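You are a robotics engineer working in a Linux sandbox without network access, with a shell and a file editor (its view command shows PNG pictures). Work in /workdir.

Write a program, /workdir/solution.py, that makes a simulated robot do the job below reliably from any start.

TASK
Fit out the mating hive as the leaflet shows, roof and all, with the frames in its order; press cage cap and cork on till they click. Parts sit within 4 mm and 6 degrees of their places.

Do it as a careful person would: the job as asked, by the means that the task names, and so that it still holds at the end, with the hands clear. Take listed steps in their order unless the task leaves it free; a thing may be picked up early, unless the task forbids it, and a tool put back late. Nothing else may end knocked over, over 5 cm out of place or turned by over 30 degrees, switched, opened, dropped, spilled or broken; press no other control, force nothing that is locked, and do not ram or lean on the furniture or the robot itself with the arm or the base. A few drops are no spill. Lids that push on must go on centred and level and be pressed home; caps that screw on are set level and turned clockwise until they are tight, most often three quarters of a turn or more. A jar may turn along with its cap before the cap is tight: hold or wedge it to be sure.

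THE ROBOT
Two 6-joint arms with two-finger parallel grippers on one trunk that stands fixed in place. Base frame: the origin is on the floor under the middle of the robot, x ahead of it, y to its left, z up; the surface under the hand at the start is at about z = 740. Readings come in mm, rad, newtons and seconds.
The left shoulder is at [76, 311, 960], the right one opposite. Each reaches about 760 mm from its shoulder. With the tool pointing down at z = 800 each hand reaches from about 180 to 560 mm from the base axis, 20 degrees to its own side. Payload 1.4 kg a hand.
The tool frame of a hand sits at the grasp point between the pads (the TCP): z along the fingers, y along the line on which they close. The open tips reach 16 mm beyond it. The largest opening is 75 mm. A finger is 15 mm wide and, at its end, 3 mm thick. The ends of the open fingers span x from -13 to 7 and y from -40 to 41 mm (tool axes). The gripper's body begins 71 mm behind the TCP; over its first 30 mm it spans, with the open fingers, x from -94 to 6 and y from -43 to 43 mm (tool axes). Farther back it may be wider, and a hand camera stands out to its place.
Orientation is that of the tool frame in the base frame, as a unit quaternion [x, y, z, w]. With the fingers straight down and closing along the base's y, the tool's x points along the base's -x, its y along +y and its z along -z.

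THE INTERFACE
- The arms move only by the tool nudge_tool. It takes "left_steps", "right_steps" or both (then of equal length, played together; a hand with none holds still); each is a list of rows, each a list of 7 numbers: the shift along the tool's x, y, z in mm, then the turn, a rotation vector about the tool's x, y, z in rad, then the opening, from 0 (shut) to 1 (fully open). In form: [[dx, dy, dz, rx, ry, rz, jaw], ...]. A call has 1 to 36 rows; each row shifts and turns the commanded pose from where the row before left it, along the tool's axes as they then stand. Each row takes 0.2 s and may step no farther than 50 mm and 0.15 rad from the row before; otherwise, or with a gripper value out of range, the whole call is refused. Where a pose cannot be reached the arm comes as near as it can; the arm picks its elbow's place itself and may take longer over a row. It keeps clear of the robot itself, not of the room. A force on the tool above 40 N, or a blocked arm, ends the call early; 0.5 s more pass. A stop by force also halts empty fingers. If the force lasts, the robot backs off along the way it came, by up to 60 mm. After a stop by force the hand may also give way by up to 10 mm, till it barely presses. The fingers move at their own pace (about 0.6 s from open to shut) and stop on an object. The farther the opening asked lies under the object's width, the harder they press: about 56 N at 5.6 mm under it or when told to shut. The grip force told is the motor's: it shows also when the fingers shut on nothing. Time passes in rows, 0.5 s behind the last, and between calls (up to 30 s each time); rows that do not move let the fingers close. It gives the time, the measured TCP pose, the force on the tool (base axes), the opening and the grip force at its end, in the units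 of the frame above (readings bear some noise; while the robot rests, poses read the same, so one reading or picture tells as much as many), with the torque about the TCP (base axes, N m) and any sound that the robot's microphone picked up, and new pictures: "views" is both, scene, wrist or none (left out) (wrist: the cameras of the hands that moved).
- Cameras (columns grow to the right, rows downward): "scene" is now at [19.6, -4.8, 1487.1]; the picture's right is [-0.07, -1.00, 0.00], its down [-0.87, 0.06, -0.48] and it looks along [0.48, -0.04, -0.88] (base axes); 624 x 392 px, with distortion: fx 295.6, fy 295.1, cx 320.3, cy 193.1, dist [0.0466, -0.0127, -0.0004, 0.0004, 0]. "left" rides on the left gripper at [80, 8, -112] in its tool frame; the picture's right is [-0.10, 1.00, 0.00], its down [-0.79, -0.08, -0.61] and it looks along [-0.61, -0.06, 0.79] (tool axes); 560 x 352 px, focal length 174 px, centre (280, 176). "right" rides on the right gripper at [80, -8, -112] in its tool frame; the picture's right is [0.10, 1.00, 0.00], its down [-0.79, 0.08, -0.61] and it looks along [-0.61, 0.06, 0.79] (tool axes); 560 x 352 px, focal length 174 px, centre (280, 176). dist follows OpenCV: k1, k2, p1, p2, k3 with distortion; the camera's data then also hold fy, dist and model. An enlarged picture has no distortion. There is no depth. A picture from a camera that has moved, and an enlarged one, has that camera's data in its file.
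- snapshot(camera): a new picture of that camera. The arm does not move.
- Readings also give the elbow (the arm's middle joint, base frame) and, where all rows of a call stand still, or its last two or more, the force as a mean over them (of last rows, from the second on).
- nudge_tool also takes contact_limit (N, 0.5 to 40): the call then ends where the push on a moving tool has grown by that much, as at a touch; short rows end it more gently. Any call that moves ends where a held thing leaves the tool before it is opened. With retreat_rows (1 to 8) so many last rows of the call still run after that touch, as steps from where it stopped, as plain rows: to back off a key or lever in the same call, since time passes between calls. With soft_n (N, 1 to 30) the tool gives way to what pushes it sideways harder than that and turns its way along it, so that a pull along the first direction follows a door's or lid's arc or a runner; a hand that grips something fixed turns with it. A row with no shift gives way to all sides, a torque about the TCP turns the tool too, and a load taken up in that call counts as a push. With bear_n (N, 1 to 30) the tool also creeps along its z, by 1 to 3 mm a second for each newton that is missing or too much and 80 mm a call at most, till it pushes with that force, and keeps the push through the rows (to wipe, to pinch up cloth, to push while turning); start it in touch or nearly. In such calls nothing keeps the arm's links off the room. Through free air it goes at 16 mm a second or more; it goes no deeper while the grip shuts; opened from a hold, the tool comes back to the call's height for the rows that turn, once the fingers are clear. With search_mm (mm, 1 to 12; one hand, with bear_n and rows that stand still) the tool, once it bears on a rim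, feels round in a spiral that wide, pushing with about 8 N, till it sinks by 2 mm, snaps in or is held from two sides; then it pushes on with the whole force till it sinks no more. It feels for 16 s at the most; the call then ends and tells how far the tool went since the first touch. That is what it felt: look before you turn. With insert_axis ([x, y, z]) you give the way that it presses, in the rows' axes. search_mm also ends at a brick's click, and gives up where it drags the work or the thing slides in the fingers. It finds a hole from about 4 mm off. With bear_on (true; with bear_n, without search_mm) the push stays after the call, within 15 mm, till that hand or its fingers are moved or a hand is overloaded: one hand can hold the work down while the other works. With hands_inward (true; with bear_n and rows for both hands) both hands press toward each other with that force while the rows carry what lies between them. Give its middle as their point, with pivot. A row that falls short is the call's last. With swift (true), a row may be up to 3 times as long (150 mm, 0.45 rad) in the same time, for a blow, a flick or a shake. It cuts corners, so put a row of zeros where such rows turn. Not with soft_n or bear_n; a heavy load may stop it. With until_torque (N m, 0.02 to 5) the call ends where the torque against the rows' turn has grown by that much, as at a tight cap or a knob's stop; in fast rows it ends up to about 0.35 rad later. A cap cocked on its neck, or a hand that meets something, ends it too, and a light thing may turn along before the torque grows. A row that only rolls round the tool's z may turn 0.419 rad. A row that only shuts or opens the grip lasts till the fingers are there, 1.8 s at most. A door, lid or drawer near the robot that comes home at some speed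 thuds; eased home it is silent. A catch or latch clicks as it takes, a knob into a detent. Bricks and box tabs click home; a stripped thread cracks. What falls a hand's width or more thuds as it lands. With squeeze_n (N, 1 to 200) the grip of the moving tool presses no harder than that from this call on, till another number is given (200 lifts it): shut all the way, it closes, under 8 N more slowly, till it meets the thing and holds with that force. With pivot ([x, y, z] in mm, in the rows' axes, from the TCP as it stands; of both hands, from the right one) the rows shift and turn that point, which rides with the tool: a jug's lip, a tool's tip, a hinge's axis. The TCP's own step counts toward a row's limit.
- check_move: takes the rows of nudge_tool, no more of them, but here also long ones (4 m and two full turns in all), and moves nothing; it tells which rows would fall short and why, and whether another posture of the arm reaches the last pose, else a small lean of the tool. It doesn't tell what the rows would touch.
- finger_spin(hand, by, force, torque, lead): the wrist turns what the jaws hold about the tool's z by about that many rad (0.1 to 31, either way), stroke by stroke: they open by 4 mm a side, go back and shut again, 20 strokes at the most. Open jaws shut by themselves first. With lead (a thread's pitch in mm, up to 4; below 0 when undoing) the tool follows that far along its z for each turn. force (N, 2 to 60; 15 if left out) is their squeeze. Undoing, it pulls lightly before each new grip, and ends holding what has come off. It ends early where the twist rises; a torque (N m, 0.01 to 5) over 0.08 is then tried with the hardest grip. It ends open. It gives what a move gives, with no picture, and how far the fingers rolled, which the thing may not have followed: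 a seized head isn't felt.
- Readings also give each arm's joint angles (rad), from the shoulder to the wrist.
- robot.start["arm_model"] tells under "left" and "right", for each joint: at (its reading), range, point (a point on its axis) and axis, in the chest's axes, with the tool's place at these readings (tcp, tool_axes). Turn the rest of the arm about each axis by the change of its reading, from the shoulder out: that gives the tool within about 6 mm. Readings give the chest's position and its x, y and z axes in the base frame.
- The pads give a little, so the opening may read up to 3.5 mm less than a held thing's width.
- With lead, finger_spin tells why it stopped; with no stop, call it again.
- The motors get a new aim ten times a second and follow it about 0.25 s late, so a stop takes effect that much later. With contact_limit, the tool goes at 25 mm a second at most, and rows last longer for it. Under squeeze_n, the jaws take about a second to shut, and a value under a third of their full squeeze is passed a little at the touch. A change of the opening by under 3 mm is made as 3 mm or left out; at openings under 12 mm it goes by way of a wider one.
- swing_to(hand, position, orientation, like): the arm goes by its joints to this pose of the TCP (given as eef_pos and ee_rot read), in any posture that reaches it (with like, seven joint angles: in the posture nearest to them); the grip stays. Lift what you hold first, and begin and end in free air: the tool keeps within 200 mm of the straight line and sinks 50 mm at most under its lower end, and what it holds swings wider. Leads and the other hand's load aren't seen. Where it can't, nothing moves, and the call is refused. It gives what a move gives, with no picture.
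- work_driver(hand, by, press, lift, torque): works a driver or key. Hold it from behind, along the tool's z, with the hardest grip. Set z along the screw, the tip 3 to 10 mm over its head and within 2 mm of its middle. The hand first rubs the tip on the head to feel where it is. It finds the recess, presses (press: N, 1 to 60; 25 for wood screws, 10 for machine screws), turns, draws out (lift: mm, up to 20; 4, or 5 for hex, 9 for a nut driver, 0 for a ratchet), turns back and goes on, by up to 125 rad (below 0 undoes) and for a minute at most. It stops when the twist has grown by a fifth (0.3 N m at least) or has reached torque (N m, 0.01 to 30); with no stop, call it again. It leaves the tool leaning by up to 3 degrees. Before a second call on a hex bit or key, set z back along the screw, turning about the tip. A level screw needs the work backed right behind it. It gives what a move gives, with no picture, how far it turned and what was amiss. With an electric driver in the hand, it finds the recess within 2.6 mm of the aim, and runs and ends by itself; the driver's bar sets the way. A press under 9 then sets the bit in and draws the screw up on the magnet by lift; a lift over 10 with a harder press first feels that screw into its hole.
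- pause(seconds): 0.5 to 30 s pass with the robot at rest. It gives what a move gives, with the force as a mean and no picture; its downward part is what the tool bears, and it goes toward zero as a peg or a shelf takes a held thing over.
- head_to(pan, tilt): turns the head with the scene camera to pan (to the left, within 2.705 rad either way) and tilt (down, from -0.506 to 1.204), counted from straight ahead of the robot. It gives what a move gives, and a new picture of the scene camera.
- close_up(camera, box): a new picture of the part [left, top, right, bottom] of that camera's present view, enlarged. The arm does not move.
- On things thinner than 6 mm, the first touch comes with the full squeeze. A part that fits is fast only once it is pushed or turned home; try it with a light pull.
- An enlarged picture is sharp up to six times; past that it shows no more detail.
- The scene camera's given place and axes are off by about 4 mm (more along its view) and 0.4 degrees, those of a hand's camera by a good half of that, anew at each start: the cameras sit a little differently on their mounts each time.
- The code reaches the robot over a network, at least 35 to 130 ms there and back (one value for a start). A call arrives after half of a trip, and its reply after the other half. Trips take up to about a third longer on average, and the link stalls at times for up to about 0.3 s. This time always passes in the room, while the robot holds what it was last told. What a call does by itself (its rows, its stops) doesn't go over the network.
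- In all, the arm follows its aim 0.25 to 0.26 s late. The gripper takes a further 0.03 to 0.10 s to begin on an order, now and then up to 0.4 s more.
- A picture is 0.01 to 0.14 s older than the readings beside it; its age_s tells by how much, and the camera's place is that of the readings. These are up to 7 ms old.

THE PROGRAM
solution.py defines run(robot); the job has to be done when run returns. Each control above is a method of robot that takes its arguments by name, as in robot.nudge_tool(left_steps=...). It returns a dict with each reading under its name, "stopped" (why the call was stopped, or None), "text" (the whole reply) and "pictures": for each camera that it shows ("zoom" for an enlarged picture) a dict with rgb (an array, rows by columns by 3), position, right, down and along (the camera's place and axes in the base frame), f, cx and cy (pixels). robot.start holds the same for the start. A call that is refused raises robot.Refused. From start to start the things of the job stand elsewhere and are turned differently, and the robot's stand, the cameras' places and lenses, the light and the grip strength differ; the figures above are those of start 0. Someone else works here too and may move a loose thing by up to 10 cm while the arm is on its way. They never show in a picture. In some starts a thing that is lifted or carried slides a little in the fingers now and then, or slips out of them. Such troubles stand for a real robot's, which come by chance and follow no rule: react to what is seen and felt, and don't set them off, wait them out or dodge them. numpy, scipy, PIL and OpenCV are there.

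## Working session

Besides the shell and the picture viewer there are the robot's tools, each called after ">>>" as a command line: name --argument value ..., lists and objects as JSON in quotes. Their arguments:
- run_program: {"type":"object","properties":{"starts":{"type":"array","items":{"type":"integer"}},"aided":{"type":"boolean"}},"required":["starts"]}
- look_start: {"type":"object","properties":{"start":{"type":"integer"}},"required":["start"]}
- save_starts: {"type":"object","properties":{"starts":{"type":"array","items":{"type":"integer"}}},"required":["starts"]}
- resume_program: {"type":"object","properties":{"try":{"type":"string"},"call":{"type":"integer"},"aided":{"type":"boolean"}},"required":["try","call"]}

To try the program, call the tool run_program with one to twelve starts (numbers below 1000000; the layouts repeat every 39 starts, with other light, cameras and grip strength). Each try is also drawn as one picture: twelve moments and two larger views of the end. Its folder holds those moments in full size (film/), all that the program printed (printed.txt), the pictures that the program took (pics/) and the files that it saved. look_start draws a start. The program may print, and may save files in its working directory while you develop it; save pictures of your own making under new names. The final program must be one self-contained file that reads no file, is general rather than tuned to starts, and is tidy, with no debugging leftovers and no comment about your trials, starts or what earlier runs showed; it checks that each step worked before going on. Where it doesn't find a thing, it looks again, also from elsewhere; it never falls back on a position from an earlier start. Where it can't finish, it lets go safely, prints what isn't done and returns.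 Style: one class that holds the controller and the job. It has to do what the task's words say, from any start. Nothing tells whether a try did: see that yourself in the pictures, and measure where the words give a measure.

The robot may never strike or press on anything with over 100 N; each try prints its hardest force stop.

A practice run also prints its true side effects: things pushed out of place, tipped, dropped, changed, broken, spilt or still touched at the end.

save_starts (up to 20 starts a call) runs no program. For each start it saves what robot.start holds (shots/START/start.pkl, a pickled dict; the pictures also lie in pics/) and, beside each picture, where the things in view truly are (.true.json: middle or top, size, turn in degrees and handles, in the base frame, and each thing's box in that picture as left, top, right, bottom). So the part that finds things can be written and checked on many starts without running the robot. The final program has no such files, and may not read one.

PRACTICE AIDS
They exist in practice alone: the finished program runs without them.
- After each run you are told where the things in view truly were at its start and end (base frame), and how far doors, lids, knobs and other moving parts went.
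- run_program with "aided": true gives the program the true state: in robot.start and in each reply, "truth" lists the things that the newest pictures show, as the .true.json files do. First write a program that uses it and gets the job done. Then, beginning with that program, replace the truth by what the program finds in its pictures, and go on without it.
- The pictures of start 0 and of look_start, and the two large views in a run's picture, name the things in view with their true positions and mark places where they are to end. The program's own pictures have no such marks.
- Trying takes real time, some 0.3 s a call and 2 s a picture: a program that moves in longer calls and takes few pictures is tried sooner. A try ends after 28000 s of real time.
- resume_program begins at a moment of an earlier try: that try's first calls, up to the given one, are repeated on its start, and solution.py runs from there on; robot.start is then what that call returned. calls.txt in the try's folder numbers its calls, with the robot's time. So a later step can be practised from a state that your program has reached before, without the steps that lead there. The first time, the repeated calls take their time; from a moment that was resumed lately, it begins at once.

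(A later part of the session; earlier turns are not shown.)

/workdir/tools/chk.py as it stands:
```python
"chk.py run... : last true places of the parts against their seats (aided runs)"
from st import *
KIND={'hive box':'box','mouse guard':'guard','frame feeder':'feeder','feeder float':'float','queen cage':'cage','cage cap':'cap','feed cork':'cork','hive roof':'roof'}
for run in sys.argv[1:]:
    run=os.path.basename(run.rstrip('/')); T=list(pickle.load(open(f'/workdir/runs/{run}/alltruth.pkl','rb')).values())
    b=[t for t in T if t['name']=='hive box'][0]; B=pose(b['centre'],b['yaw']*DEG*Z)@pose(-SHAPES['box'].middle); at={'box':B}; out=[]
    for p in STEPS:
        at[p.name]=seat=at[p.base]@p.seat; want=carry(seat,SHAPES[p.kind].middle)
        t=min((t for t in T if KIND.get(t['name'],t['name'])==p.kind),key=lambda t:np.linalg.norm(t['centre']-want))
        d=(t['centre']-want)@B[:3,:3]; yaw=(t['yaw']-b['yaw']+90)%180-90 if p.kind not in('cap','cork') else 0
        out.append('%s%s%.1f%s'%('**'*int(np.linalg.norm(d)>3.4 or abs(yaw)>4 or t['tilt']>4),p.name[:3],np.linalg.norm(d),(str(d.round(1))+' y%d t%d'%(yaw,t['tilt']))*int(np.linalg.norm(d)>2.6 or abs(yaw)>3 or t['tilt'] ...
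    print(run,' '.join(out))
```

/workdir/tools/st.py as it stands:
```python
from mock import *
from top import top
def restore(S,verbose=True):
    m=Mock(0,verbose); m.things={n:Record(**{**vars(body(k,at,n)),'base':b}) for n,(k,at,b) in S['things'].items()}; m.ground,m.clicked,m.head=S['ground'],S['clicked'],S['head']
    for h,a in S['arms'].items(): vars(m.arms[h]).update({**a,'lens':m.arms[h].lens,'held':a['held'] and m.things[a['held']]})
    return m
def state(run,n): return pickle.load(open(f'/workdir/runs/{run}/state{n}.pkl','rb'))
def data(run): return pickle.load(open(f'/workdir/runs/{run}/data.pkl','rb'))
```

>>> run_program --starts '[196,200,204,211,222,228,231,233]' --aided true

```text
start 196: the program ran to its end; ended at 2802 s after 1716 calls; force stops 0; side effects: mh float is still touched; picture: runs/037_start196/film.png
truly, at the start (base frame, mm): hive box middle [578.0, -44.0, 807.0], turned -88.0 degrees; foundation frame middle [537.0, 336.0, 797.0], turned -89.0 degrees; brood frame middle [538.0, 256.0, 797.0], turned -89.0 degrees; brood frame middle [536.0, 376.0, 797.0], turned -89.0 degrees; honey frame middle [537.0, 296.0, 797.0], turned -89.0 degrees; frame feeder middle [539.0, 201.0, 797.0], turned -89.0 degrees; feeder float middle [434.0, -20.0, 782.0], turned 6.0 degrees; crown board middle [479.0, -369.0, 755.0], turned -89.0 degrees; queen cage middle [796.0, 139.0, 776.0], turned 23.0 degrees; hive roof middle [708.0, -384.0, 773.0], turned -97.0 degrees; cage cap middle [380.0, 52.0, 746.0], turned 176.0 degrees; feed cork middle [442.0, -187.0, 752.0], turned -63.0 degrees; frame rack middle [538.0, 286.0, 787.0], turned -89.0 degrees
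truly, at the end (base frame, mm): hive box middle [495.0, -28.0, 807.0], turned -120.0 degrees; landing board middle [430.0, 10.0, 759.0], turned -121.0 degrees; mouse guard middle [418.0, 17.0, 794.0], turned -120.0 degrees; foundation frame middle [539.0, 39.0, 824.0], turned -120.0 degrees; brood frame middle [505.0, -22.0, 824.0], turned -121.0 degrees; brood frame middle [522.0, 9.0, 824.0], turned -121.0 degrees; honey frame middle [488.0, -53.0, 824.0], turned -121.0 degrees; frame feeder middle [464.0, -94.0, 824.0], turned -120.0 degrees; feeder float middle [706.0, -298.0, 910.0], turned -70.0 degrees; crown board middle [479.0, -369.0, 755.0], turned -89.0 degrees; queen cage middle [770.0, 118.0, 777.0], turned 51.0 degrees; hive roof middle [704.0, -274.0, 773.0], turned -124.0 degrees; feed cork middle [442.0, -187.0, 752.0], turned -63.0 degrees; leaflet middle [935.0, 26.0, 873.0], turned -92.0 degrees
Trouble: the right arm doesn't reach.
Trouble: the right arm doesn't reach.
Trouble: the right arm doesn't reach.
Trouble: the right arm doesn't reach.
Trouble: the right arm doesn't reach.
Trouble: the right arm doesn't reach.
Trouble: the right arm doesn't reach.
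Trouble: the right arm doesn't reach.
Trouble: the right arm doesn't reach.
Trouble: the right arm doesn't reach.
Trouble: the right arm doesn't reach.
Not fitted: float, crown board, cage, cork, cap, roof.

start 200: the program ran to its end; ended at 1980 s after 1376 calls; force stops 0; side effects: none; picture: runs/037_start200/film.png
truly, at the start (base frame, mm): hive box middle [577.0, -67.0, 807.0], turned 95.0 degrees; landing board middle [680.0, 192.0, 753.0], turned 66.0 degrees; mouse guard middle [541.0, 258.0, 745.0], turned 106.0 degrees; foundation frame middle [408.0, 303.0, 797.0], turned -87.0 degrees; brood frame middle [412.0, 223.0, 797.0], turned -87.0 degrees; brood frame middle [406.0, 343.0, 797.0], turned -87.0 degrees; honey frame middle [410.0, 263.0, 797.0], turned -87.0 degrees; frame feeder middle [403.0, -87.0, 787.0], turned 178.0 degrees; feeder float middle [338.0, 42.0, 782.0], turned 4.0 degrees; crown board middle [450.0, -450.0, 755.0], turned -66.0 degrees; queen cage middle [575.0, 355.0, 776.0], turned 96.0 degrees; hive roof middle [701.0, -433.0, 773.0], turned -98.0 degrees; cage cap middle [506.0, -274.0, 746.0], turned 159.0 degrees; feed cork middle [332.0, -210.0, 752.0], turned 82.0 degrees; frame rack middle [410.0, 253.0, 787.0], turned -87.0 degrees
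truly, at the end (base frame, mm): hive box middle [405.0, -110.0, 807.0], turned -143.0 degrees; landing board middle [360.0, -49.0, 759.0], turned -144.0 degrees; mouse guard middle [352.0, -38.0, 794.0], turned -143.0 degrees; brood frame middle [416.0, -109.0, 824.0], turned -143.0 degrees; crown board middle [407.0, -113.0, 890.0], turned -143.0 degrees; queen cage middle [406.0, -67.0, 861.0], turned 37.0 degrees; hive roof middle [409.0, -114.0, 900.0], turned 37.0 degrees
Trouble: the right arm doesn't reach.
The hive is fitted out.

start 204: the program ran to its end; ended at 1357 s after 902 calls; force stops 0; side effects: none; picture: runs/037_start204/film.png
truly, at the start (base frame, mm): hive box middle [409.0, 9.0, 807.0], turned -100.0 degrees; landing board middle [477.0, 230.0, 753.0], turned 93.0 degrees; mouse guard middle [516.0, 478.0, 760.0], turned -114.0 degrees; foundation frame middle [305.0, 433.0, 797.0], turned -86.0 degrees; brood frame middle [311.0, 353.0, 797.0], turned -86.0 degrees; brood frame middle [303.0, 473.0, 797.0], turned -86.0 degrees; honey frame middle [308.0, 393.0, 797.0], turned -86.0 degrees; frame feeder middle [315.0, 299.0, 797.0], turned -86.0 degrees; feeder float middle [236.0, 149.0, 782.0], turned 128.0 degrees; crown board middle [304.0, -292.0, 755.0], turned -88.0 degrees; queen cage middle [589.0, 183.0, 776.0], turned 51.0 degrees; hive roof middle [555.0, -331.0, 773.0], turned -7.0 degrees; cage cap middle [605.0, -154.0, 746.0], turned 107.0 degrees; feed cork middle [236.0, -18.0, 752.0], turned -166.0 degrees; frame rack middle [309.0, 383.0, 787.0], turned -86.0 degrees; parts block middle [461.0, 443.0, 752.0], turned -88.0 degrees
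truly, at the end (base frame, mm): hive box middle [381.0, 88.0, 807.0], turned 13.0 degrees; landing board middle [398.0, 14.0, 759.0], turned 13.0 degrees; mouse guard middle [401.0, 1.0, 794.0], turned 13.0 degrees; frame feeder middle [451.0, 109.0, 824.0], turned -167.0 degrees; feeder float middle [453.0, 107.0, 823.0], turned -167.0 degrees; crown board middle [380.0, 92.0, 890.0], turned 13.0 degrees; queen cage middle [363.0, 49.0, 861.0], turned 13.0 degrees; hive roof middle [381.0, 93.0, 900.0], turned 13.0 degrees; feed cork middle [443.0, 146.0, 885.0], turned 123.0 degrees; frame rack middle [309.0, 383.0, 787.0], turned -86.0 degrees; parts block middle [459.0, 443.0, 752.0], turned -89.0 degrees
Trouble: the cork isn't where it was.
The hive is fitted out.

start 211: the program ran to its end; ended at 2490 s after 1646 calls; force stops 0; side effects: none; picture: runs/037_start211/film.png
truly, at the start (base frame, mm): hive box middle [568.0, -132.0, 807.0], turned -93.0 degrees; landing board middle [761.0, 62.0, 753.0], turned 104.0 degrees; mouse guard middle [651.0, 102.0, 745.0], turned -51.0 degrees; foundation frame middle [516.0, 203.0, 797.0], turned -89.0 degrees; brood frame middle [517.0, 123.0, 797.0], turned -89.0 degrees; brood frame middle [515.0, 243.0, 797.0], turned -89.0 degrees; honey frame middle [517.0, 163.0, 797.0], turned -89.0 degrees; frame feeder middle [518.0, 68.0, 797.0], turned -89.0 degrees; feeder float middle [421.0, -74.0, 782.0], turned -20.0 degrees; crown board middle [477.0, -472.0, 755.0], turned -94.0 degrees; queen cage middle [733.0, -81.0, 776.0], turned -25.0 degrees; hive roof middle [686.0, -485.0, 773.0], turned -85.0 degrees; cage cap middle [497.0, -314.0, 746.0], turned -39.0 degrees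; feed cork middle [437.0, -300.0, 752.0], turned -146.0 degrees; frame rack middle [517.0, 153.0, 787.0], turned -89.0 degrees
truly, at the end (base frame, mm): hive box middle [502.0, -137.0, 807.0], turned -128.0 degrees; landing board middle [443.0, -90.0, 759.0], turned -128.0 degrees; mouse guard middle [431.0, -82.0, 794.0], turned -128.0 degrees; crown board middle [505.0, -139.0, 890.0], turned -128.0 degrees; queen cage middle [492.0, -93.0, 861.0], turned 52.0 degrees; hive roof middle [507.0, -139.0, 900.0], turned 52.0 degrees; cage cap middle [492.0, -93.0, 896.0], turned -14.0 degrees; feed cork middle [489.0, -221.0, 885.0], turned -129.0 degrees
Trouble: the box isn't where it was.
The hive is fitted out.

start 222: the program ran to its end; ended at 1605 s after 1128 calls; force stops 0; side effects: none; picture: runs/037_start222/film.png
truly, at the start (base frame, mm): hive box middle [627.0, 30.0, 807.0], turned -174.0 degrees; landing board middle [706.0, 215.0, 753.0], turned -5.0 degrees; mouse guard middle [639.0, 472.0, 745.0], turned 91.0 degrees; foundation frame middle [420.0, 350.0, 797.0], turned -91.0 degrees; brood frame middle [419.0, 270.0, 797.0], turned -91.0 degrees; brood frame middle [421.0, 390.0, 797.0], turned -91.0 degrees; honey frame middle [420.0, 310.0, 797.0], turned -91.0 degrees; frame feeder middle [418.0, 215.0, 797.0], turned -91.0 degrees; feeder float middle [407.0, 80.0, 782.0], turned -29.0 degrees; crown board middle [465.0, -389.0, 755.0], turned -86.0 degrees; queen cage middle [554.0, 220.0, 776.0], turned 162.0 degrees; hive roof middle [667.0, -228.0, 773.0], turned -90.0 degrees; cage cap middle [442.0, -40.0, 746.0], turned 79.0 degrees; feed cork middle [362.0, -210.0, 752.0], turned 78.0 degrees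; frame rack middle [420.0, 300.0, 787.0], turned -91.0 degrees
truly, at the end (base frame, mm): hive box middle [463.0, -55.0, 807.0], turned -126.0 degrees; landing board middle [401.0, -12.0, 759.0], turned -126.0 degrees; mouse guard middle [389.0, -4.0, 794.0], turned -126.0 degrees; crown board middle [463.0, -58.0, 890.0], turned -126.0 degrees; queen cage middle [449.0, -13.0, 861.0], turned 54.0 degrees; hive roof middle [464.0, -58.0, 900.0], turned -126.0 degrees; cage cap middle [449.0, -13.0, 896.0], turned 138.0 degrees; feed cork middle [451.0, -140.0, 885.0], turned 134.0 degrees; frame rack middle [420.0, 300.0, 787.0], turned -91.0 degrees
Trouble: the left arm was stopped in row 7 (left hand): the held thing left the tool; the commanded pose is now the measured one.
Trouble: the cork isn't where it was.
The hive is fitted out.

start 228: the program ran to its end; ended at 2222 s after 1359 calls; force stops 0; side effects: none; picture: runs/037_start228/film.png
truly, at the start (base frame, mm): hive box middle [445.0, -66.0, 807.0], turned -165.0 degrees; landing board middle [564.0, 159.0, 753.0], turned -164.0 degrees; mouse guard middle [620.0, 257.0, 745.0], turned -151.0 degrees; foundation frame middle [306.0, 333.0, 797.0], turned -74.0 degrees; brood frame middle [328.0, 256.0, 797.0], turned -74.0 degrees; brood frame middle [295.0, 371.0, 797.0], turned -74.0 degrees; honey frame middle [317.0, 294.0, 797.0], turned -74.0 degrees; frame feeder middle [344.0, 203.0, 797.0], turned -74.0 degrees; feeder float middle [239.0, 15.0, 782.0], turned 86.0 degrees; crown board middle [271.0, -410.0, 755.0], turned -90.0 degrees; queen cage middle [607.0, 369.0, 776.0], turned 121.0 degrees; hive roof middle [498.0, -377.0, 773.0], turned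 -92.0 degrees; cage cap middle [255.0, -193.0, 746.0], turned -100.0 degrees; feed cork middle [237.0, -59.0, 752.0], turned 165.0 degrees; frame rack middle [320.0, 285.0, 787.0], turned -74.0 degrees; parts block middle [525.0, 283.0, 752.0], turned -89.0 degrees
truly, at the end (base frame, mm): hive box middle [367.0, 24.0, 807.0], turned 14.0 degrees; landing board middle [386.0, -49.0, 759.0], turned 14.0 degrees; mouse guard middle [389.0, -63.0, 794.0], turned 14.0 degrees; crown board middle [366.0, 29.0, 890.0], turned 14.0 degrees; hive roof middle [367.0, 30.0, 900.0], turned 14.0 degrees; frame rack middle [320.0, 285.0, 787.0], turned -74.0 degrees
Trouble: the left arm was stopped in row 5 (left hand): the held thing left the tool; the commanded pose is now the measured one.
Trouble: the left arm was stopped in row 5 (left hand): the held thing left the tool; the commanded pose is now the measured one.
Trouble: the left arm was stopped in row 1 (left hand): the held thing left the tool; the commanded pose is now the measured one.
Trouble: the cork isn't between the fingers.
Trouble: the cork is gone.
Trouble: the right arm doesn't reach.
The hive is fitted out.

start 231: the program ran to its end; ended at 1515 s after 1044 calls; force stops 0; side effects: none; picture: runs/037_start231/film.png
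truly, at the start (base frame, mm): hive box middle [487.0, -81.0, 807.0], turned -87.0 degrees; landing board middle [657.0, -27.0, 753.0], turned 163.0 degrees; mouse guard middle [700.0, 215.0, 745.0], turned -126.0 degrees; foundation frame middle [424.0, 242.0, 797.0], turned -95.0 degrees; brood frame middle [416.0, 163.0, 797.0], turned -95.0 degrees; brood frame middle [428.0, 282.0, 797.0], turned -95.0 degrees; honey frame middle [420.0, 202.0, 797.0], turned -95.0 degrees; frame feeder middle [483.0, 414.0, 787.0], turned -113.0 degrees; feeder float middle [342.0, -68.0, 782.0], turned -10.0 degrees; crown board middle [374.0, -400.0, 755.0], turned -87.0 degrees; queen cage middle [638.0, 138.0, 776.0], turned 12.0 degrees; hive roof middle [624.0, -398.0, 773.0], turned -86.0 degrees; feed cork middle [338.0, -187.0, 752.0], turned 72.0 degrees; frame rack middle [419.0, 192.0, 787.0], turned -95.0 degrees; parts block middle [600.0, 260.0, 752.0], turned -90.0 degrees
truly, at the end (base frame, mm): hive box middle [489.0, -97.0, 807.0], turned -123.0 degrees; landing board middle [426.0, -56.0, 759.0], turned -123.0 degrees; mouse guard middle [414.0, -49.0, 794.0], turned -123.0 degrees; crown board middle [491.0, -99.0, 890.0], turned -123.0 degrees; queen cage middle [475.0, -56.0, 861.0], turned -124.0 degrees; hive roof middle [492.0, -99.0, 900.0], turned 57.0 degrees; feed cork middle [483.0, -182.0, 885.0], turned -78.0 degrees
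The hive is fitted out.

start 233: the program ran to its end; ended at 3164 s after 1453 calls; force stops 0; side effects: none; picture: runs/037_start233/film.png
truly, at the start (base frame, mm): hive box middle [485.0, -100.0, 807.0], turned -90.0 degrees; landing board middle [680.0, 33.0, 753.0], turned -1.0 degrees; mouse guard middle [561.0, 137.0, 745.0], turned 155.0 degrees; foundation frame middle [418.0, 248.0, 797.0], turned -89.0 degrees; brood frame middle [419.0, 168.0, 797.0], turned -89.0 degrees; brood frame middle [418.0, 288.0, 797.0], turned -89.0 degrees; honey frame middle [419.0, 208.0, 797.0], turned -89.0 degrees; frame feeder middle [420.0, 113.0, 797.0], turned -89.0 degrees; feeder float middle [325.0, -46.0, 782.0], turned -89.0 degrees; crown board middle [380.0, -383.0, 755.0], turned -86.0 degrees; queen cage middle [300.0, 46.0, 776.0], turned 37.0 degrees; hive roof middle [652.0, -521.0, 773.0], turned 26.0 degrees; feed cork middle [335.0, -187.0, 752.0], turned -170.0 degrees; frame rack middle [419.0, 198.0, 787.0], turned -89.0 degrees; parts block middle [600.0, 260.0, 752.0], turned -90.0 degrees
truly, at the end (base frame, mm): hive box middle [473.0, -97.0, 807.0], turned -127.0 degrees; landing board middle [412.0, -52.0, 759.0], turned -127.0 degrees; mouse guard middle [401.0, -44.0, 794.0], turned -127.0 degrees; crown board middle [475.0, -101.0, 890.0], turned -127.0 degrees; hive roof middle [476.0, -99.0, 900.0], turned 53.0 degrees
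Trouble: the left arm was stopped in row 8 (left hand): the held thing left the tool; the commanded pose is now the measured one.
Trouble: nothing is seen of the second brood frame.
Trouble: nothing is seen of the second brood frame.
Trouble: nothing is seen of the second brood frame.
Trouble: the cork is gone.
Trouble: the cork is gone.
Trouble: the cork is gone.
The hive is fitted out.
```

```bash
cd /workdir; cd tools; python3 chk.py ../runs/037*; cd ..; cat tools/ev.sh; tools/ev.sh 037_start196 | tail -50
```

```text
037_start196 lan1.1 gua0.7 fou0.5 bro0.6 sec1.5 hon2.0 fee2.3 **flo330.3[ 55.  313.7  87.5] y50 t67 **cro365.0[ 303.3  152.1 -134.5] y31 t0 **cag319.8[-236.1  198.7  -84. ] y-9 t0 **cor160.5[  90.2   -9.1 -132.5] y0 t0 **cap579.1[ 509.2  231.7 -149.5] y0 t0 **roo342.8[ 108.5  299.5 -126.5] y-4 t0
037_start200 lan0.9 gua1.1 fou0.8 bro2.1 sec1.4 hon1.4 fee0.7 flo2.5 cro1.1 cag1.1 cor1.8 cap1.3 roo1.4
037_start204 lan0.4 gua0.5 fou1.0 bro2.0 sec1.7 hon1.3 fee1.4 flo2.3 cro0.6 cag1.6 cor0.7 cap1.6 roo1.3
037_start211 lan1.1 gua0.7 fou1.2 bro1.1 sec1.9 hon1.8 fee1.0 flo2.5 cro1.1 cag1.6 cor1.3 cap1.7 roo1.7
037_start222 lan1.9 gua2.3 fou1.5 bro0.8 sec1.0 hon1.0 fee1.4 flo2.1 **cro3.7[ 2.4 -2.7  0.5] y0 t0 cag3.2[ 2.1 -2.5  0. ] y0 t0 cor3.1[ 1.8 -2.4  0.5] y0 t0 cap3.3[ 2.1 -2.5  0.5] y0 t0 roo2.7[ 1.8 -1.9  0.5] y0 t0
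037_start228 lan1.2 gua0.7 fou2.2 bro1.5 **sec34.8[34.8 -1.6  0.5] y0 t0 **hon34.3[-34.3  -0.1   0.5] y0 t0 fee1.2 flo2.5 cro0.8 cag0.9 cor1.0 cap1.0 roo2.0
037_start231 lan1.1 gua0.9 fou1.6 bro1.1 sec1.9 hon1.1 fee0.9 flo1.8 cro1.9 cag1.2 cor1.6 cap0.8 roo1.0
037_start233 lan0.9 gua1.1 fou0.6 bro1.3 **sec34.9[34.9 -0.2  0.5] y0 t0 **hon33.9[-33.9  -1.1   0.5] y0 t0 fee1.4 flo3.2[-1.8 -2.5  0.5] y0 t0 cro2.1 cag2.0 cor2.6[ 1.7 -1.9  0.5] y0 t0 cap0.6 roo1.1
#!/bin/bash
# main events only
awk -F'|' -v a=${2:-0} -v b=${3:-99999} '$1+0>=a && $1+0<=b' runs/$1/log.txt | grep -E "TROUBLE|RESULT|DRAG|SHOVE|shoved|STOP|  ! |Error|real|refind" | sed -E 's/ +/ /g; s/; the commanded pose is now the measured one//g' | cut -c1-${W:-130}
593|1230 DRAG rack [-20 -20 0 0 0 0]
599|1253 refind rack 0.16 [0 0 0 0 0 0] err[-10.1 3.3 0]
611|1269 SHOVE cage left rake [-4 -5 0] [14]
611|1269 STOP float [430 20 740]
640|1323 shoved [0 0 0] [0]
640|1323 STOP float [490 460 740]
670|1378 SHOVE cage left rake [-4 -5 0] [14]
700|1422 refind cage 0.35 [0 0 0 0 0 0] err[-8.9 4.1 -0.5]
713|1440 shoved [-4 -3 0] [9]
713|1440 SHOVE cage left rake [-7 -6 0] [4]
738|1479 refind cage 0.31 [0 0 0 0 0 0] err[-9.9 4.3 -0.5]
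753|1499 shoved [-4 -2 0] [-3]
753|1499 SHOVE cage left rake [-10 -19 0] [42]
784|1542 refind cage 0.37 [0 0 0 0 0 0] err[-5.4 2.8 -0.5]
798|1562 shoved [-11 -13 0] [17]
798|1562 SHOVE cage left rake [-2 -9 0] [16]
846|1639 shoved [-7 -4 0] [4]
846|1639 DRAG box [-100 80 0 0 0 -132]
866|1692 DRAG box [-40 0 0 0 0 -24]
887|1726 DRAG rack [80 0 0 0 0 0]
904|1762 STOP cap [430 -540 740]
935|1814 STOP landing board [510 -540 740]
964|1851 STOP landing board [510 -620 740]
1046|1959 RESULT landing board True [0.4 0 0] [0 0 0]
1046|1959 STOP guard [517 -605 744]
1076|2004 refind guard 0.53 [0 0 0 0 0 0] err[-6.4 16.9 1.3] tilt 60/60
1076|2004 STOP guard [577 -595 744]
1161|2117 RESULT guard True [-0.2 -0.4 0] [0 0 0.2]
1223|2186 RESULT foundation frame True [-0.3 -1 0] [0 0 0]
1307|2268 RESULT brood frame True [0.3 -0.1 0] [0 0 -0.5]
1357|2321 RESULT second brood frame True [-0.5 0.8 0] [0 0 -0.1]
1416|2382 RESULT honey frame True [0 1.4 0] [0 0 -0.3]
1468|2437 RESULT feeder True [-0.9 1.4 0] [0 0 0.1]
1468|2437 SHOVE roof right rake [-20 98 0] [-9]
1468|2437 STOP float [390 180 740]
1497|2505 shoved [0 0 0] [0]
1497|2505 SHOVE roof right rake [-20 98 0] [-9]
1578|2614 shoved [1 5 0] [0]
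1578|2614 SHOVE roof right rake [5 91 0] [1]
1616|2660 refind roof 0.38 [-13 -58 0 0 0 0] err[-8.9 0.2 0]
1631|2684 shoved [-27 40 0] [-5]
1631|2684 SHOVE roof right [38 1 0] [-18]
1651|2710 refind roof 0.24 [0 0 0 0 0 0] err[-6.9 2.5 0]
1651|2710 shoved [38 -7 0] [-13]
1651|2710 SHOVE roof right [9 58 0] [-13]
1669|2735 refind roof 0.38 [0 0 0 0 0 0] err[-9.2 3.4 0]
1669|2735 shoved [24 45 0] [-7]
1669|2735 SHOVE roof right rake [-37 39 0] [0]
1706|2793 TROUBLE the right arm doesn't reach
1716|2802 real 3357 cpu 715
```

```bash
cd /workdir; tools/ev.sh 037_start228; grep -n "seek" runs/037_start228/log.txt | cut -c1-330
```

```text
27|90 STOP float [470 440 740]
53|144 DRAG box [-80 140 0 0 0 -180]
73|205 STOP cork [410 -540 740]
99|253 DRAG box [-80 60 0 0 0 -60]
116|293 STOP landing board [430 -140 740]
149|346 STOP landing board [250 -640 740]
232|462 RESULT landing board True [-0.4 0 0] [0 0 -0.1]
232|462 SHOVE guard left [-1 -86 0] [-10]
252|510 shoved [12 -86 0] [4]
252|510 STOP guard [337 505 744]
295|571 ! nudge_tool stopped in row 5 (left hand): the held thing left the tool ['stopped in row 5 (left hand): the held thing lef
296|572 TROUBLE the left arm was stopped in row 5 (left hand): the held thing left the tool
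321|607 ! nudge_tool stopped in row 5 (left hand): the held thing left the tool ['stopped in row 5 (left hand): the held thing lef
322|608 TROUBLE the left arm was stopped in row 5 (left hand): the held thing left the tool
375|686 RESULT guard True [-0.3 -1 0] [0 0 0.4]
422|736 RESULT foundation frame True [0.6 -1.4 0] [0 0 0.1]
477|797 RESULT brood frame True [0.3 -1.5 0] [0 0 0]
481|802 refind second brood frame 0.21 [0 0 0 0 0 0] err[23.7 -72.2 0]
530|854 ! nudge_tool stopped in row 1 (left hand): the held thing left the tool ['stopped in row 1 (left hand): the held thing lef
531|855 TROUBLE the left arm was stopped in row 1 (left hand): the held thing left the tool
586|1202 refind second brood frame 0.22 [0 0 0 0 0 0] rel[34.9 2 -0.5] TRUE[-45.6 -1.4 37.5] y-180
619|1235 RESULT second brood frame True [0.1 -0.5 0] [0 0 0]
682|1305 RESULT honey frame True [1.1 -1.4 0] [0 0 0]
750|1377 RESULT feeder True [1 -1.5 0] [0 0 -0.1]
843|1469 RESULT float False [2.8 -1.3 0] [0 0 -0.2]
887|1514 RESULT float True [-0.3 -2.3 0] [0 0 -0.3]
889|1521 RESULT foundation frame True [1 -1.3 0] [0 0 0.1]
890|1521 RESULT brood frame True [0.8 -1.1 0] [0 0 0]
891|1521 RESULT second brood frame True [0.7 -0.4 0] [0 0 -0.1]
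892|1521 RESULT honey frame True [1.5 -1.2 0] [0 0 0]
893|1521 RESULT feeder True [-0.6 0.1 0] [0 0 -0.1]
936|1572 RESULT crown board True [0 -0.3 0] [0 0 0.1]
938|1578 RESULT crown board True [0 -0.2 0] [0 0 0.1]
1015|1658 RESULT cage True [0.3 -0.6 0] [0 0 0.8]
1028|1680 TROUBLE the cork isn't between the fingers
1040|1689 refind box 0.48 [0 0 0 0 0 0] err[0.6 3.5 0.5]
1040|1689 refind cork 0.04 [0 0 0 0 0 0] err[127.2 98.3 -6] tilt 90/0
1062|1835 RESULT crown board True [0.5 -0.2 0] [0 0 0.1]
1062|1835 STOP cork [354 -571 750]
1095|1879 refind cork 0.18 [0 0 0 0 0 0] err[-3.3 -15.5 4.6] tilt 0/54
1095|1879 TROUBLE the cork is gone
1107|1892 refind box 0.51 [0 0 0 0 0 0] err[0.6 3.4 0.5]
1112|1906 RESULT crown board True [0.7 -0.2 0] [0 0 0]
1131|1937 TROUBLE the right arm doesn't reach
1155|1964 refind box 0.46 [0 0 0 0 0 0] err[0.6 3.4 0.5]
1156|1964 RESULT crown board True [0.6 -0.1 0] [0 0 0]
1243|2066 ! nudge_tool None ['heard: snap']
1247|2070 RESULT cork True [0 0 0] [0 0 0]
1285|2125 ! nudge_tool None ['heard: snap']
1290|2129 RESULT cap True [0 0 0] [0 0 0]
1292|2135 RESULT crown board True [0.6 0.1 0] [0 0 0.2]
1342|2188 RESULT roof True [2.3 0.6 0] [0 0 0]
1348|2200 RESULT landing board True [-1.1 0 0] [0 0 -0.1]
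1354|2212 RESULT guard True [0.2 1 0] [0 0 -0.5]
1359|2222 real 2841 cpu 672
2:9|9   seek box 0.55 err[5.4 1.9 0.5]
3:9|9   seek roof 0.60 err[6.6 0.8 0]
4:9|9   seek crown boa 0.61 err[5.7 2 0]
5:9|9   seek leaflet 0.45 
6:9|9   seek foundatio 0.39 err[5 1.4 0]
7:9|9   seek honey fra 0.39 err[-17.2 78.6 0]
8:9|9   seek brood fra 0.39 err[5.6 1.8 0]
9:9|9   seek ?second br 0.17 err[-5.8 40.3 0]
10:9|9   seek ?rack 0.22 err[6 1.6 0]
11:9|9   seek parts blo 0.73 
12:9|9   seek guard 0.72 err[0.4 3.9 1.3] tilt 60/60 ; cap 0.70 err[-0.5 2.1 0] ; landing b 0.69 err[1 2.9 0] ; cage 0.63 err[1.6 4.2 0.5] ; ?cork 0.49 err[-0.3 2.2 0] ; ?float 0.49 err[-0.1 3.2 0]
15:13|38   seek ?second br 0.18 err[-10 43.2 0]
16:13|38   seek ?rack 0.24 err[1.1 4.3 0]
17:13|38   seek float 0.52 err[-0.2 3.2 0] ; cork 0.50 err[-0.4 2.2 0]
20:18|60   seek ?second br 0.23 err[-10 43.2 0]
21:18|60   seek rack 0.27 err[1.1 4.3 0]
22:18|60   seek feeder 0.67 err[0.6 4.3 0]
24:22|75   seek ?second br 0.22 err[-10 43.2 0]
26:26|90   seek second br 0.26 err[-10 43.2 0]
136:308|583   seek guard 0.77 err[0.6 5 1.3] tilt 60/60
147:334|619   seek guard 0.76 err[0.3 5.7 1.3] tilt 60/60
230:543|865   seek ?second br 0.36 rel[36.2 2.2 -0.5] TRUE[-45.6 -1.4 37.5] y-180
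232:546|877   seek ?second br 0.31 rel[35.7 2.5 -0.5] TRUE[-45.6 -1.4 37.5] y-180
234:550|906   seek ?second br 0.25 rel[36.1 1.8 -0.5] TRUE[-45.6 -1.4 37.5] y-180
236:554|948   seek ?second br 0.37 rel[36 1.5 -0.5] TRUE[-45.6 -1.4 37.5] y-180
238:557|982   seek ?second br 0.36 rel[34.9 1.6 -0.5] TRUE[-45.6 -1.4 37.5] y-180
240:560|1018   seek ?second br 0.32 rel[35.4 1.8 -0.5] TRUE[-45.6 -1.4 37.5] y-180
242:564|1050   seek ?second br 0.29 rel[35.5 1.6 -0.5] TRUE[-45.6 -1.4 37.5] y-180
244:567|1086   seek ?second br 0.36 rel[35.6 1.6 -0.5] TRUE[-45.6 -1.4 37.5] y-180
246:571|1104   seek ?second br 0.38 rel[35.6 1.2 -0.5] TRUE[-45.6 -1.4 37.5] y-180
248:574|1127   seek ?second br 0.30 rel[34.8 1.8 -0.5] TRUE[-45.6 -1.4 37.5] y-180
250:578|1166   seek ?second br 0.35 rel[34.8 1.8 -0.5] TRUE[-45.6 -1.4 37.5] y-180
252:582|1184   seek second br 0.36 rel[34.8 1.8 -0.5] TRUE[-45.6 -1.4 37.5] y-180
431:1040|1689   seek ?cork 0.49 err[-0.4 0.7 -0.3] tilt 90/90
433:1043|1702   seek ?cork 0.49 err[-0.4 0.7 -0.3] tilt 90/90
435:1046|1722   seek ?cork 0.42 err[-1.2 1.7 2.5] tilt 90/84
437:1049|1751   seek ?cork 0.48 err[-0.7 0.9 -0.1] tilt 90/90
439:1053|1781   seek ?cork 0.48 err[-0.7 0.9 -0.1] tilt 90/90
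441:1056|1799   seek ?cork 0.49 err[-0.4 0.7 -0.3] tilt 90/90
443:1060|1816   seek cork 0.46 err[-0.6 0.8 -0.1] tilt 90/90
463:1107|1892   seek ?cork 0.61 err[-0.4 1.2 0]
465:1110|1900   seek cork 0.58 err[-0.4 1.2 0]
```

```bash
cd /workdir; tools/ev.sh 037_start233; grep -n "seek" runs/037_start233/log.txt | cut -c1-250
```

```text
19|64 SHOVE landing board left rake [3 86 0] [-22]
66|168 shoved [-2 66 0] [-5]
66|168 SHOVE landing board left [23 5 0] [-13]
81|195 refind landing board 0.52 [0 0 0 0 0 0] err[-4.1 1.1 0]
81|195 shoved [18 4 0] [-8]
81|195 SHOVE landing board left [9 0 0] [8]
97|222 shoved [6 7 0] [3]
97|222 SHOVE guard left [7 -35 0] [25]
112|268 shoved [12 -29 0] [34]
112|268 SHOVE landing board right rake [3 -26 0] [3]
112|268 STOP float [490 420 740]
141|327 shoved [0 0 0] [0]
141|327 SHOVE landing board right rake [3 -26 0] [3]
187|404 shoved [-5 -21 0] [-4]
187|404 SHOVE landing board left rake [-20 39 0] [-26]
237|479 shoved [-18 44 0] [-22]
237|479 STOP cork [410 -600 740]
278|540 DRAG box [-20 0 0 0 0 -36]
294|571 STOP cage [530 -380 740]
330|625 STOP landing board [630 420 740]
411|748 RESULT landing board True [0.7 -1.4 0] [0 0 0.7]
411|748 STOP guard [365 413 744]
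487|855 RESULT guard True [-0.1 -0.4 0] [0 0 0.2]
537|914 RESULT foundation frame True [-1 0.2 0] [0 0 -0.4]
593|976 RESULT brood frame True [0.5 1.3 0] [0 0 -0.3]
606|995 ! nudge_tool stopped in row 8 (left hand): the held thing left the tool ['stopped in row 8 (left hand): the held thing lef
607|996 TROUBLE the left arm was stopped in row 8 (left hand): the held thing left the tool
619|1006 refind cork 0.52 [-15 -15 0 0 0 -7] err[-5.7 -1.8 0]
968|2565 RESULT second brood frame True [-0.8 -0.9 0] [0 0 -0.2]
1025|2629 RESULT honey frame True [-0.3 0.6 0] [0 0 -0.2]
1078|2687 RESULT feeder True [0.4 1.5 0] [0 0 0.1]
1129|2748 RESULT float True [-2.2 -1.2 0] [0 0 0]
1131|2755 RESULT foundation frame True [-0.5 0.3 0] [0 0 -0.5]
1132|2755 RESULT brood frame True [-0.6 1.1 0] [0 0 -0.1]
1133|2755 RESULT second brood frame True [-0.6 -1 0] [0 0 0.1]
1134|2755 RESULT honey frame True [-0.7 0.2 0] [0 0 -0.5]
1135|2755 RESULT feeder True [-0.8 -1.3 0] [0 0 -0.1]
1173|2799 RESULT crown board True [-0.9 0.3 0] [0 0 0.1]
1175|2805 RESULT crown board True [-1.1 0.5 0] [0 0 0.1]
1212|2849 RESULT cage True [0.3 0.8 0] [0 0 -1.2]
1216|2857 refind cork 0.12 [0 0 0 0 0 0] err[-5.8 -1.9 0]
1216|2857 TROUBLE the cork is gone
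1228|2868 refind box 0.50 [0 0 0 0 0 0] err[-5.2 0.1 0.5]
1233|2882 RESULT crown board True [-1.1 0.4 0] [0 0 0.3]
1237|2886 refind cork 0.14 [0 0 0 0 0 0] err[-5.9 -1.7 0]
1237|2886 TROUBLE the cork is gone
1249|2895 refind box 0.53 [0 0 0 0 0 0] err[-5.3 0.1 0.5]
1264|2933 RESULT crown board True [-1.1 0.4 0] [0 0 0.3]
1268|2941 refind cork 0.07 [0 0 0 0 0 0] err[-5.8 -1.9 0]
1268|2941 TROUBLE the cork is gone
1280|2953 refind box 0.54 [0 0 0 0 0 0] err[-5.3 0.1 0.5]
1285|2966 RESULT crown board True [-1 0.4 0] [0 0 0.3]
1325|3014 ! nudge_tool None ['heard: snap']
1330|3018 RESULT cork True [0 0 0] [0 0 0]
1374|3075 ! nudge_tool None ['heard: snap']
1379|3079 RESULT cap True [0 0 0] [0 0 0]
1381|3085 RESULT crown board True [-1.7 1 0] [0 0 0.6]
1450|3158 RESULT roof True [-0.9 0 0] [0 0 0]
1452|3163 RESULT landing board True [0.8 -0.8 0] [0 0 0.3]
1453|3163 RESULT guard True [-0.2 -0.5 0] [0 0 0.4]
1453|3163 real 4246 cpu 1586
2:9|8   seek box 0.52 err[-4.5 0.5 0.5]
3:9|8   seek roof 0.56 err[-3.9 -0.1 0]
4:9|8   seek crown boa 0.67 err[-5.2 0 0]
5:9|8   seek leaflet 0.58 
6:9|8   seek foundatio 0.45 err[-5.1 -0.8 0]
7:9|8   seek honey fra 0.46 err[-6.6 79.2 0]
8:9|8   seek brood fra 0.48 err[-4.8 -0.3 0]
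9:9|8   seek ?second br 0.22 err[-5.4 39.5 0]
10:9|8   seek ?rack 0.28 
11:9|8   seek parts blo 0.70 
12:9|8   seek landing b 0.67 err[-4.9 1.5 0] ; cage 0.65 err[-4.9 2 0.5] ; float 0.59 err[-6.6 1.8 0] ; cork 0.53 err[-5.7 0.4 0] ; ?cap 0.17  ; ?guard 0.16 err[-342.3 298.6 1.3] tilt 60/60
15:13|33   seek ?second br 0.24 err[-4.8 42.1 0]
16:13|33   seek rack 0.28 err[-4.6 1.9 0]
17:13|33   seek feeder 0.74 err[-4.7 1.5 0]
18:13|33   seek guard 0.68 err[-4.8 1.4 1.3] tilt 60/60 ; ?cap 0.12 
21:18|64   seek second br 0.28 err[-4.8 42.1 0]
22:18|64   seek cap 0.54 err[-0.7 4.1 0]
249:619|1006   seek ?second br 0.27 err[-9.6 44.2 0]
251:622|1017   seek ?second br 0.25 err[-9.3 44.3 -0.1]
253:625|1046   seek ?second br 0.24 err[-9.4 44.2 0]
255:628|1081   seek ?second br 0.25 err[-9.4 44.4 -0.1]
257:632|1120   seek ?second br 0.34 err[-9.6 44.2 0]
259:636|1152   seek ?second br 0.30 err[-9.3 44.3 -0.1]
261:640|1183   seek ?second br 0.29 err[-9.5 44.1 0]
263:644|1215   seek ?second br 0.26 err[-9.3 44.3 -0.1]
265:647|1238   seek ?second br 0.29 err[-9.3 44.3 -0.1]
267:651|1268   seek ?second br 0.23 err[-9.5 44.1 0]
269:655|1308   seek ?second br 0.27 err[-9.6 44.1 0]
271:658|1327   seek ?second br 0.29 err[-9.3 44.3 -0.1]
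273:661|1351   seek ?second br 0.27 err[-9.5 44.1 0]
275:665|1377   seek ?second br 0.33 err[-9.6 44.2 0]
278:680|1400   seek ?second br 0.28 err[-9.6 44.2 0]
280:683|1412   seek ?second br 0.25 err[-9.3 44.3 -0.1]
282:686|1438   seek ?second br 0.30 err[-9.6 44.1 0]
284:689|1471   seek ?second br 0.25 err[-9.3 44.3 -0.1]
286:693|1510   seek ?second br 0.28 err[-9.6 44.2 0]
288:697|1540   seek ?second br 0.27 err[-9.6 44.2 0]
290:700|1562   seek ?second br 0.29 err[-9.6 44.1 0]
292:704|1599   seek ?second br 0.28 err[-9.5 44.1 0]
294:708|1619   seek ?second br 0.28 err[-9.3 44.3 -0.1]
296:711|1645   seek ?second br 0.30 err[-9.6 44.2 0]
298:714|1678   seek ?second br 0.29 err[-9.6 44.2 0]
300:717|1702   seek ?second br 0.26 err[-9.3 44.3 -0.1]
302:721|1728   seek ?second br 0.34 err[-9.5 44.1 0]
304:724|1744   seek ?second br 0.33 err[-9.6 44.2 0]
307:740|1774   seek ?second br 0.27 err[-9.6 44.2 0]
309:743|1786   seek ?second br 0.23 err[-9.3 44.3 -0.1]
311:746|1813   seek ?second br 0.24 err[-9.3 44.3 -0.1]
313:749|1845   seek ?second br 0.23 err[-9.3 44.3 -0.1]
315:752|1878   seek ?second br 0.26 err[-9.6 44.1 0]
317:756|1916   seek ?second br 0.28 err[-9.6 44.2 0]
319:759|1929   seek ?second br 0.28 err[-9.6 44.1 0]
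321:763|1971   seek ?second br 0.27 err[-9.6 44.1 0]
323:767|1998   seek ?second br 0.33 err[-9.6 44.1 0]
325:771|2015   seek ?second br 0.32 err[-9.6 44.2 0]
327:774|2048   seek ?second br 0.25 err[6.8 45.1 -4] tilt 0/180
329:777|2071   seek ?second br 0.28 err[-9.3 44.3 -0.1]
331:781|2090   seek ?second br 0.32 err[-9.6 44.2 0]
333:785|2109   seek ?second br 0.30 err[-9.3 44.3 -0.1]
336:800|2143   seek ?second br 0.27 err[-9.6 44.2 0]
338:803|2153   seek ?second br 0.24 err[-9.3 44.3 -0.1]
340:806|2179   seek ?second br 0.25 err[-9.3 44.4 -0.1]
342:809|2216   seek ?second br 0.29 err[-9.6 44.1 0]
344:812|2248   seek ?second br 0.26 err[-9.4 44.1 0]
346:815|2282   seek ?second br 0.26 err[-9.3 44.3 -0.1]
348:819|2310   seek ?second br 0.21 err[-9.6 44.1 0]
350:823|2336   seek ?second br 0.32 err[-9.6 44.2 0]
352:827|2361   seek ?second br 0.27 err[-9.6 44.2 0]
354:831|2378   seek ?second br 0.22 err[-9.6 44.2 0]
356:834|2414   seek second br 0.32 err[-9.6 44.1 0]
509:1228|2868   seek ?cork 0.56 err[-5.8 -1.9 0]
511:1231|2876   seek cork 0.56 err[-5.9 -1.7 0]
521:1249|2895   seek ?cork 0.56 err[-5.8 -1.9 0]
523:1252|2904   seek ?cork 0.57 err[-5.9 -1.9 0]
525:1255|2910   seek ?cork 0.56 err[-5.8 -1.9 0]
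527:1259|2921   seek ?cork 0.56 err[-5.8 -1.9 0]
529:1262|2927   seek cork 0.56 err[-5.8 -1.9 0]
539:1280|2953   seek ?cork 0.55 err[-5.8 -1.9 0]
541:1283|2961   seek cork 0.57 err[-5.9 -1.7 0]
```

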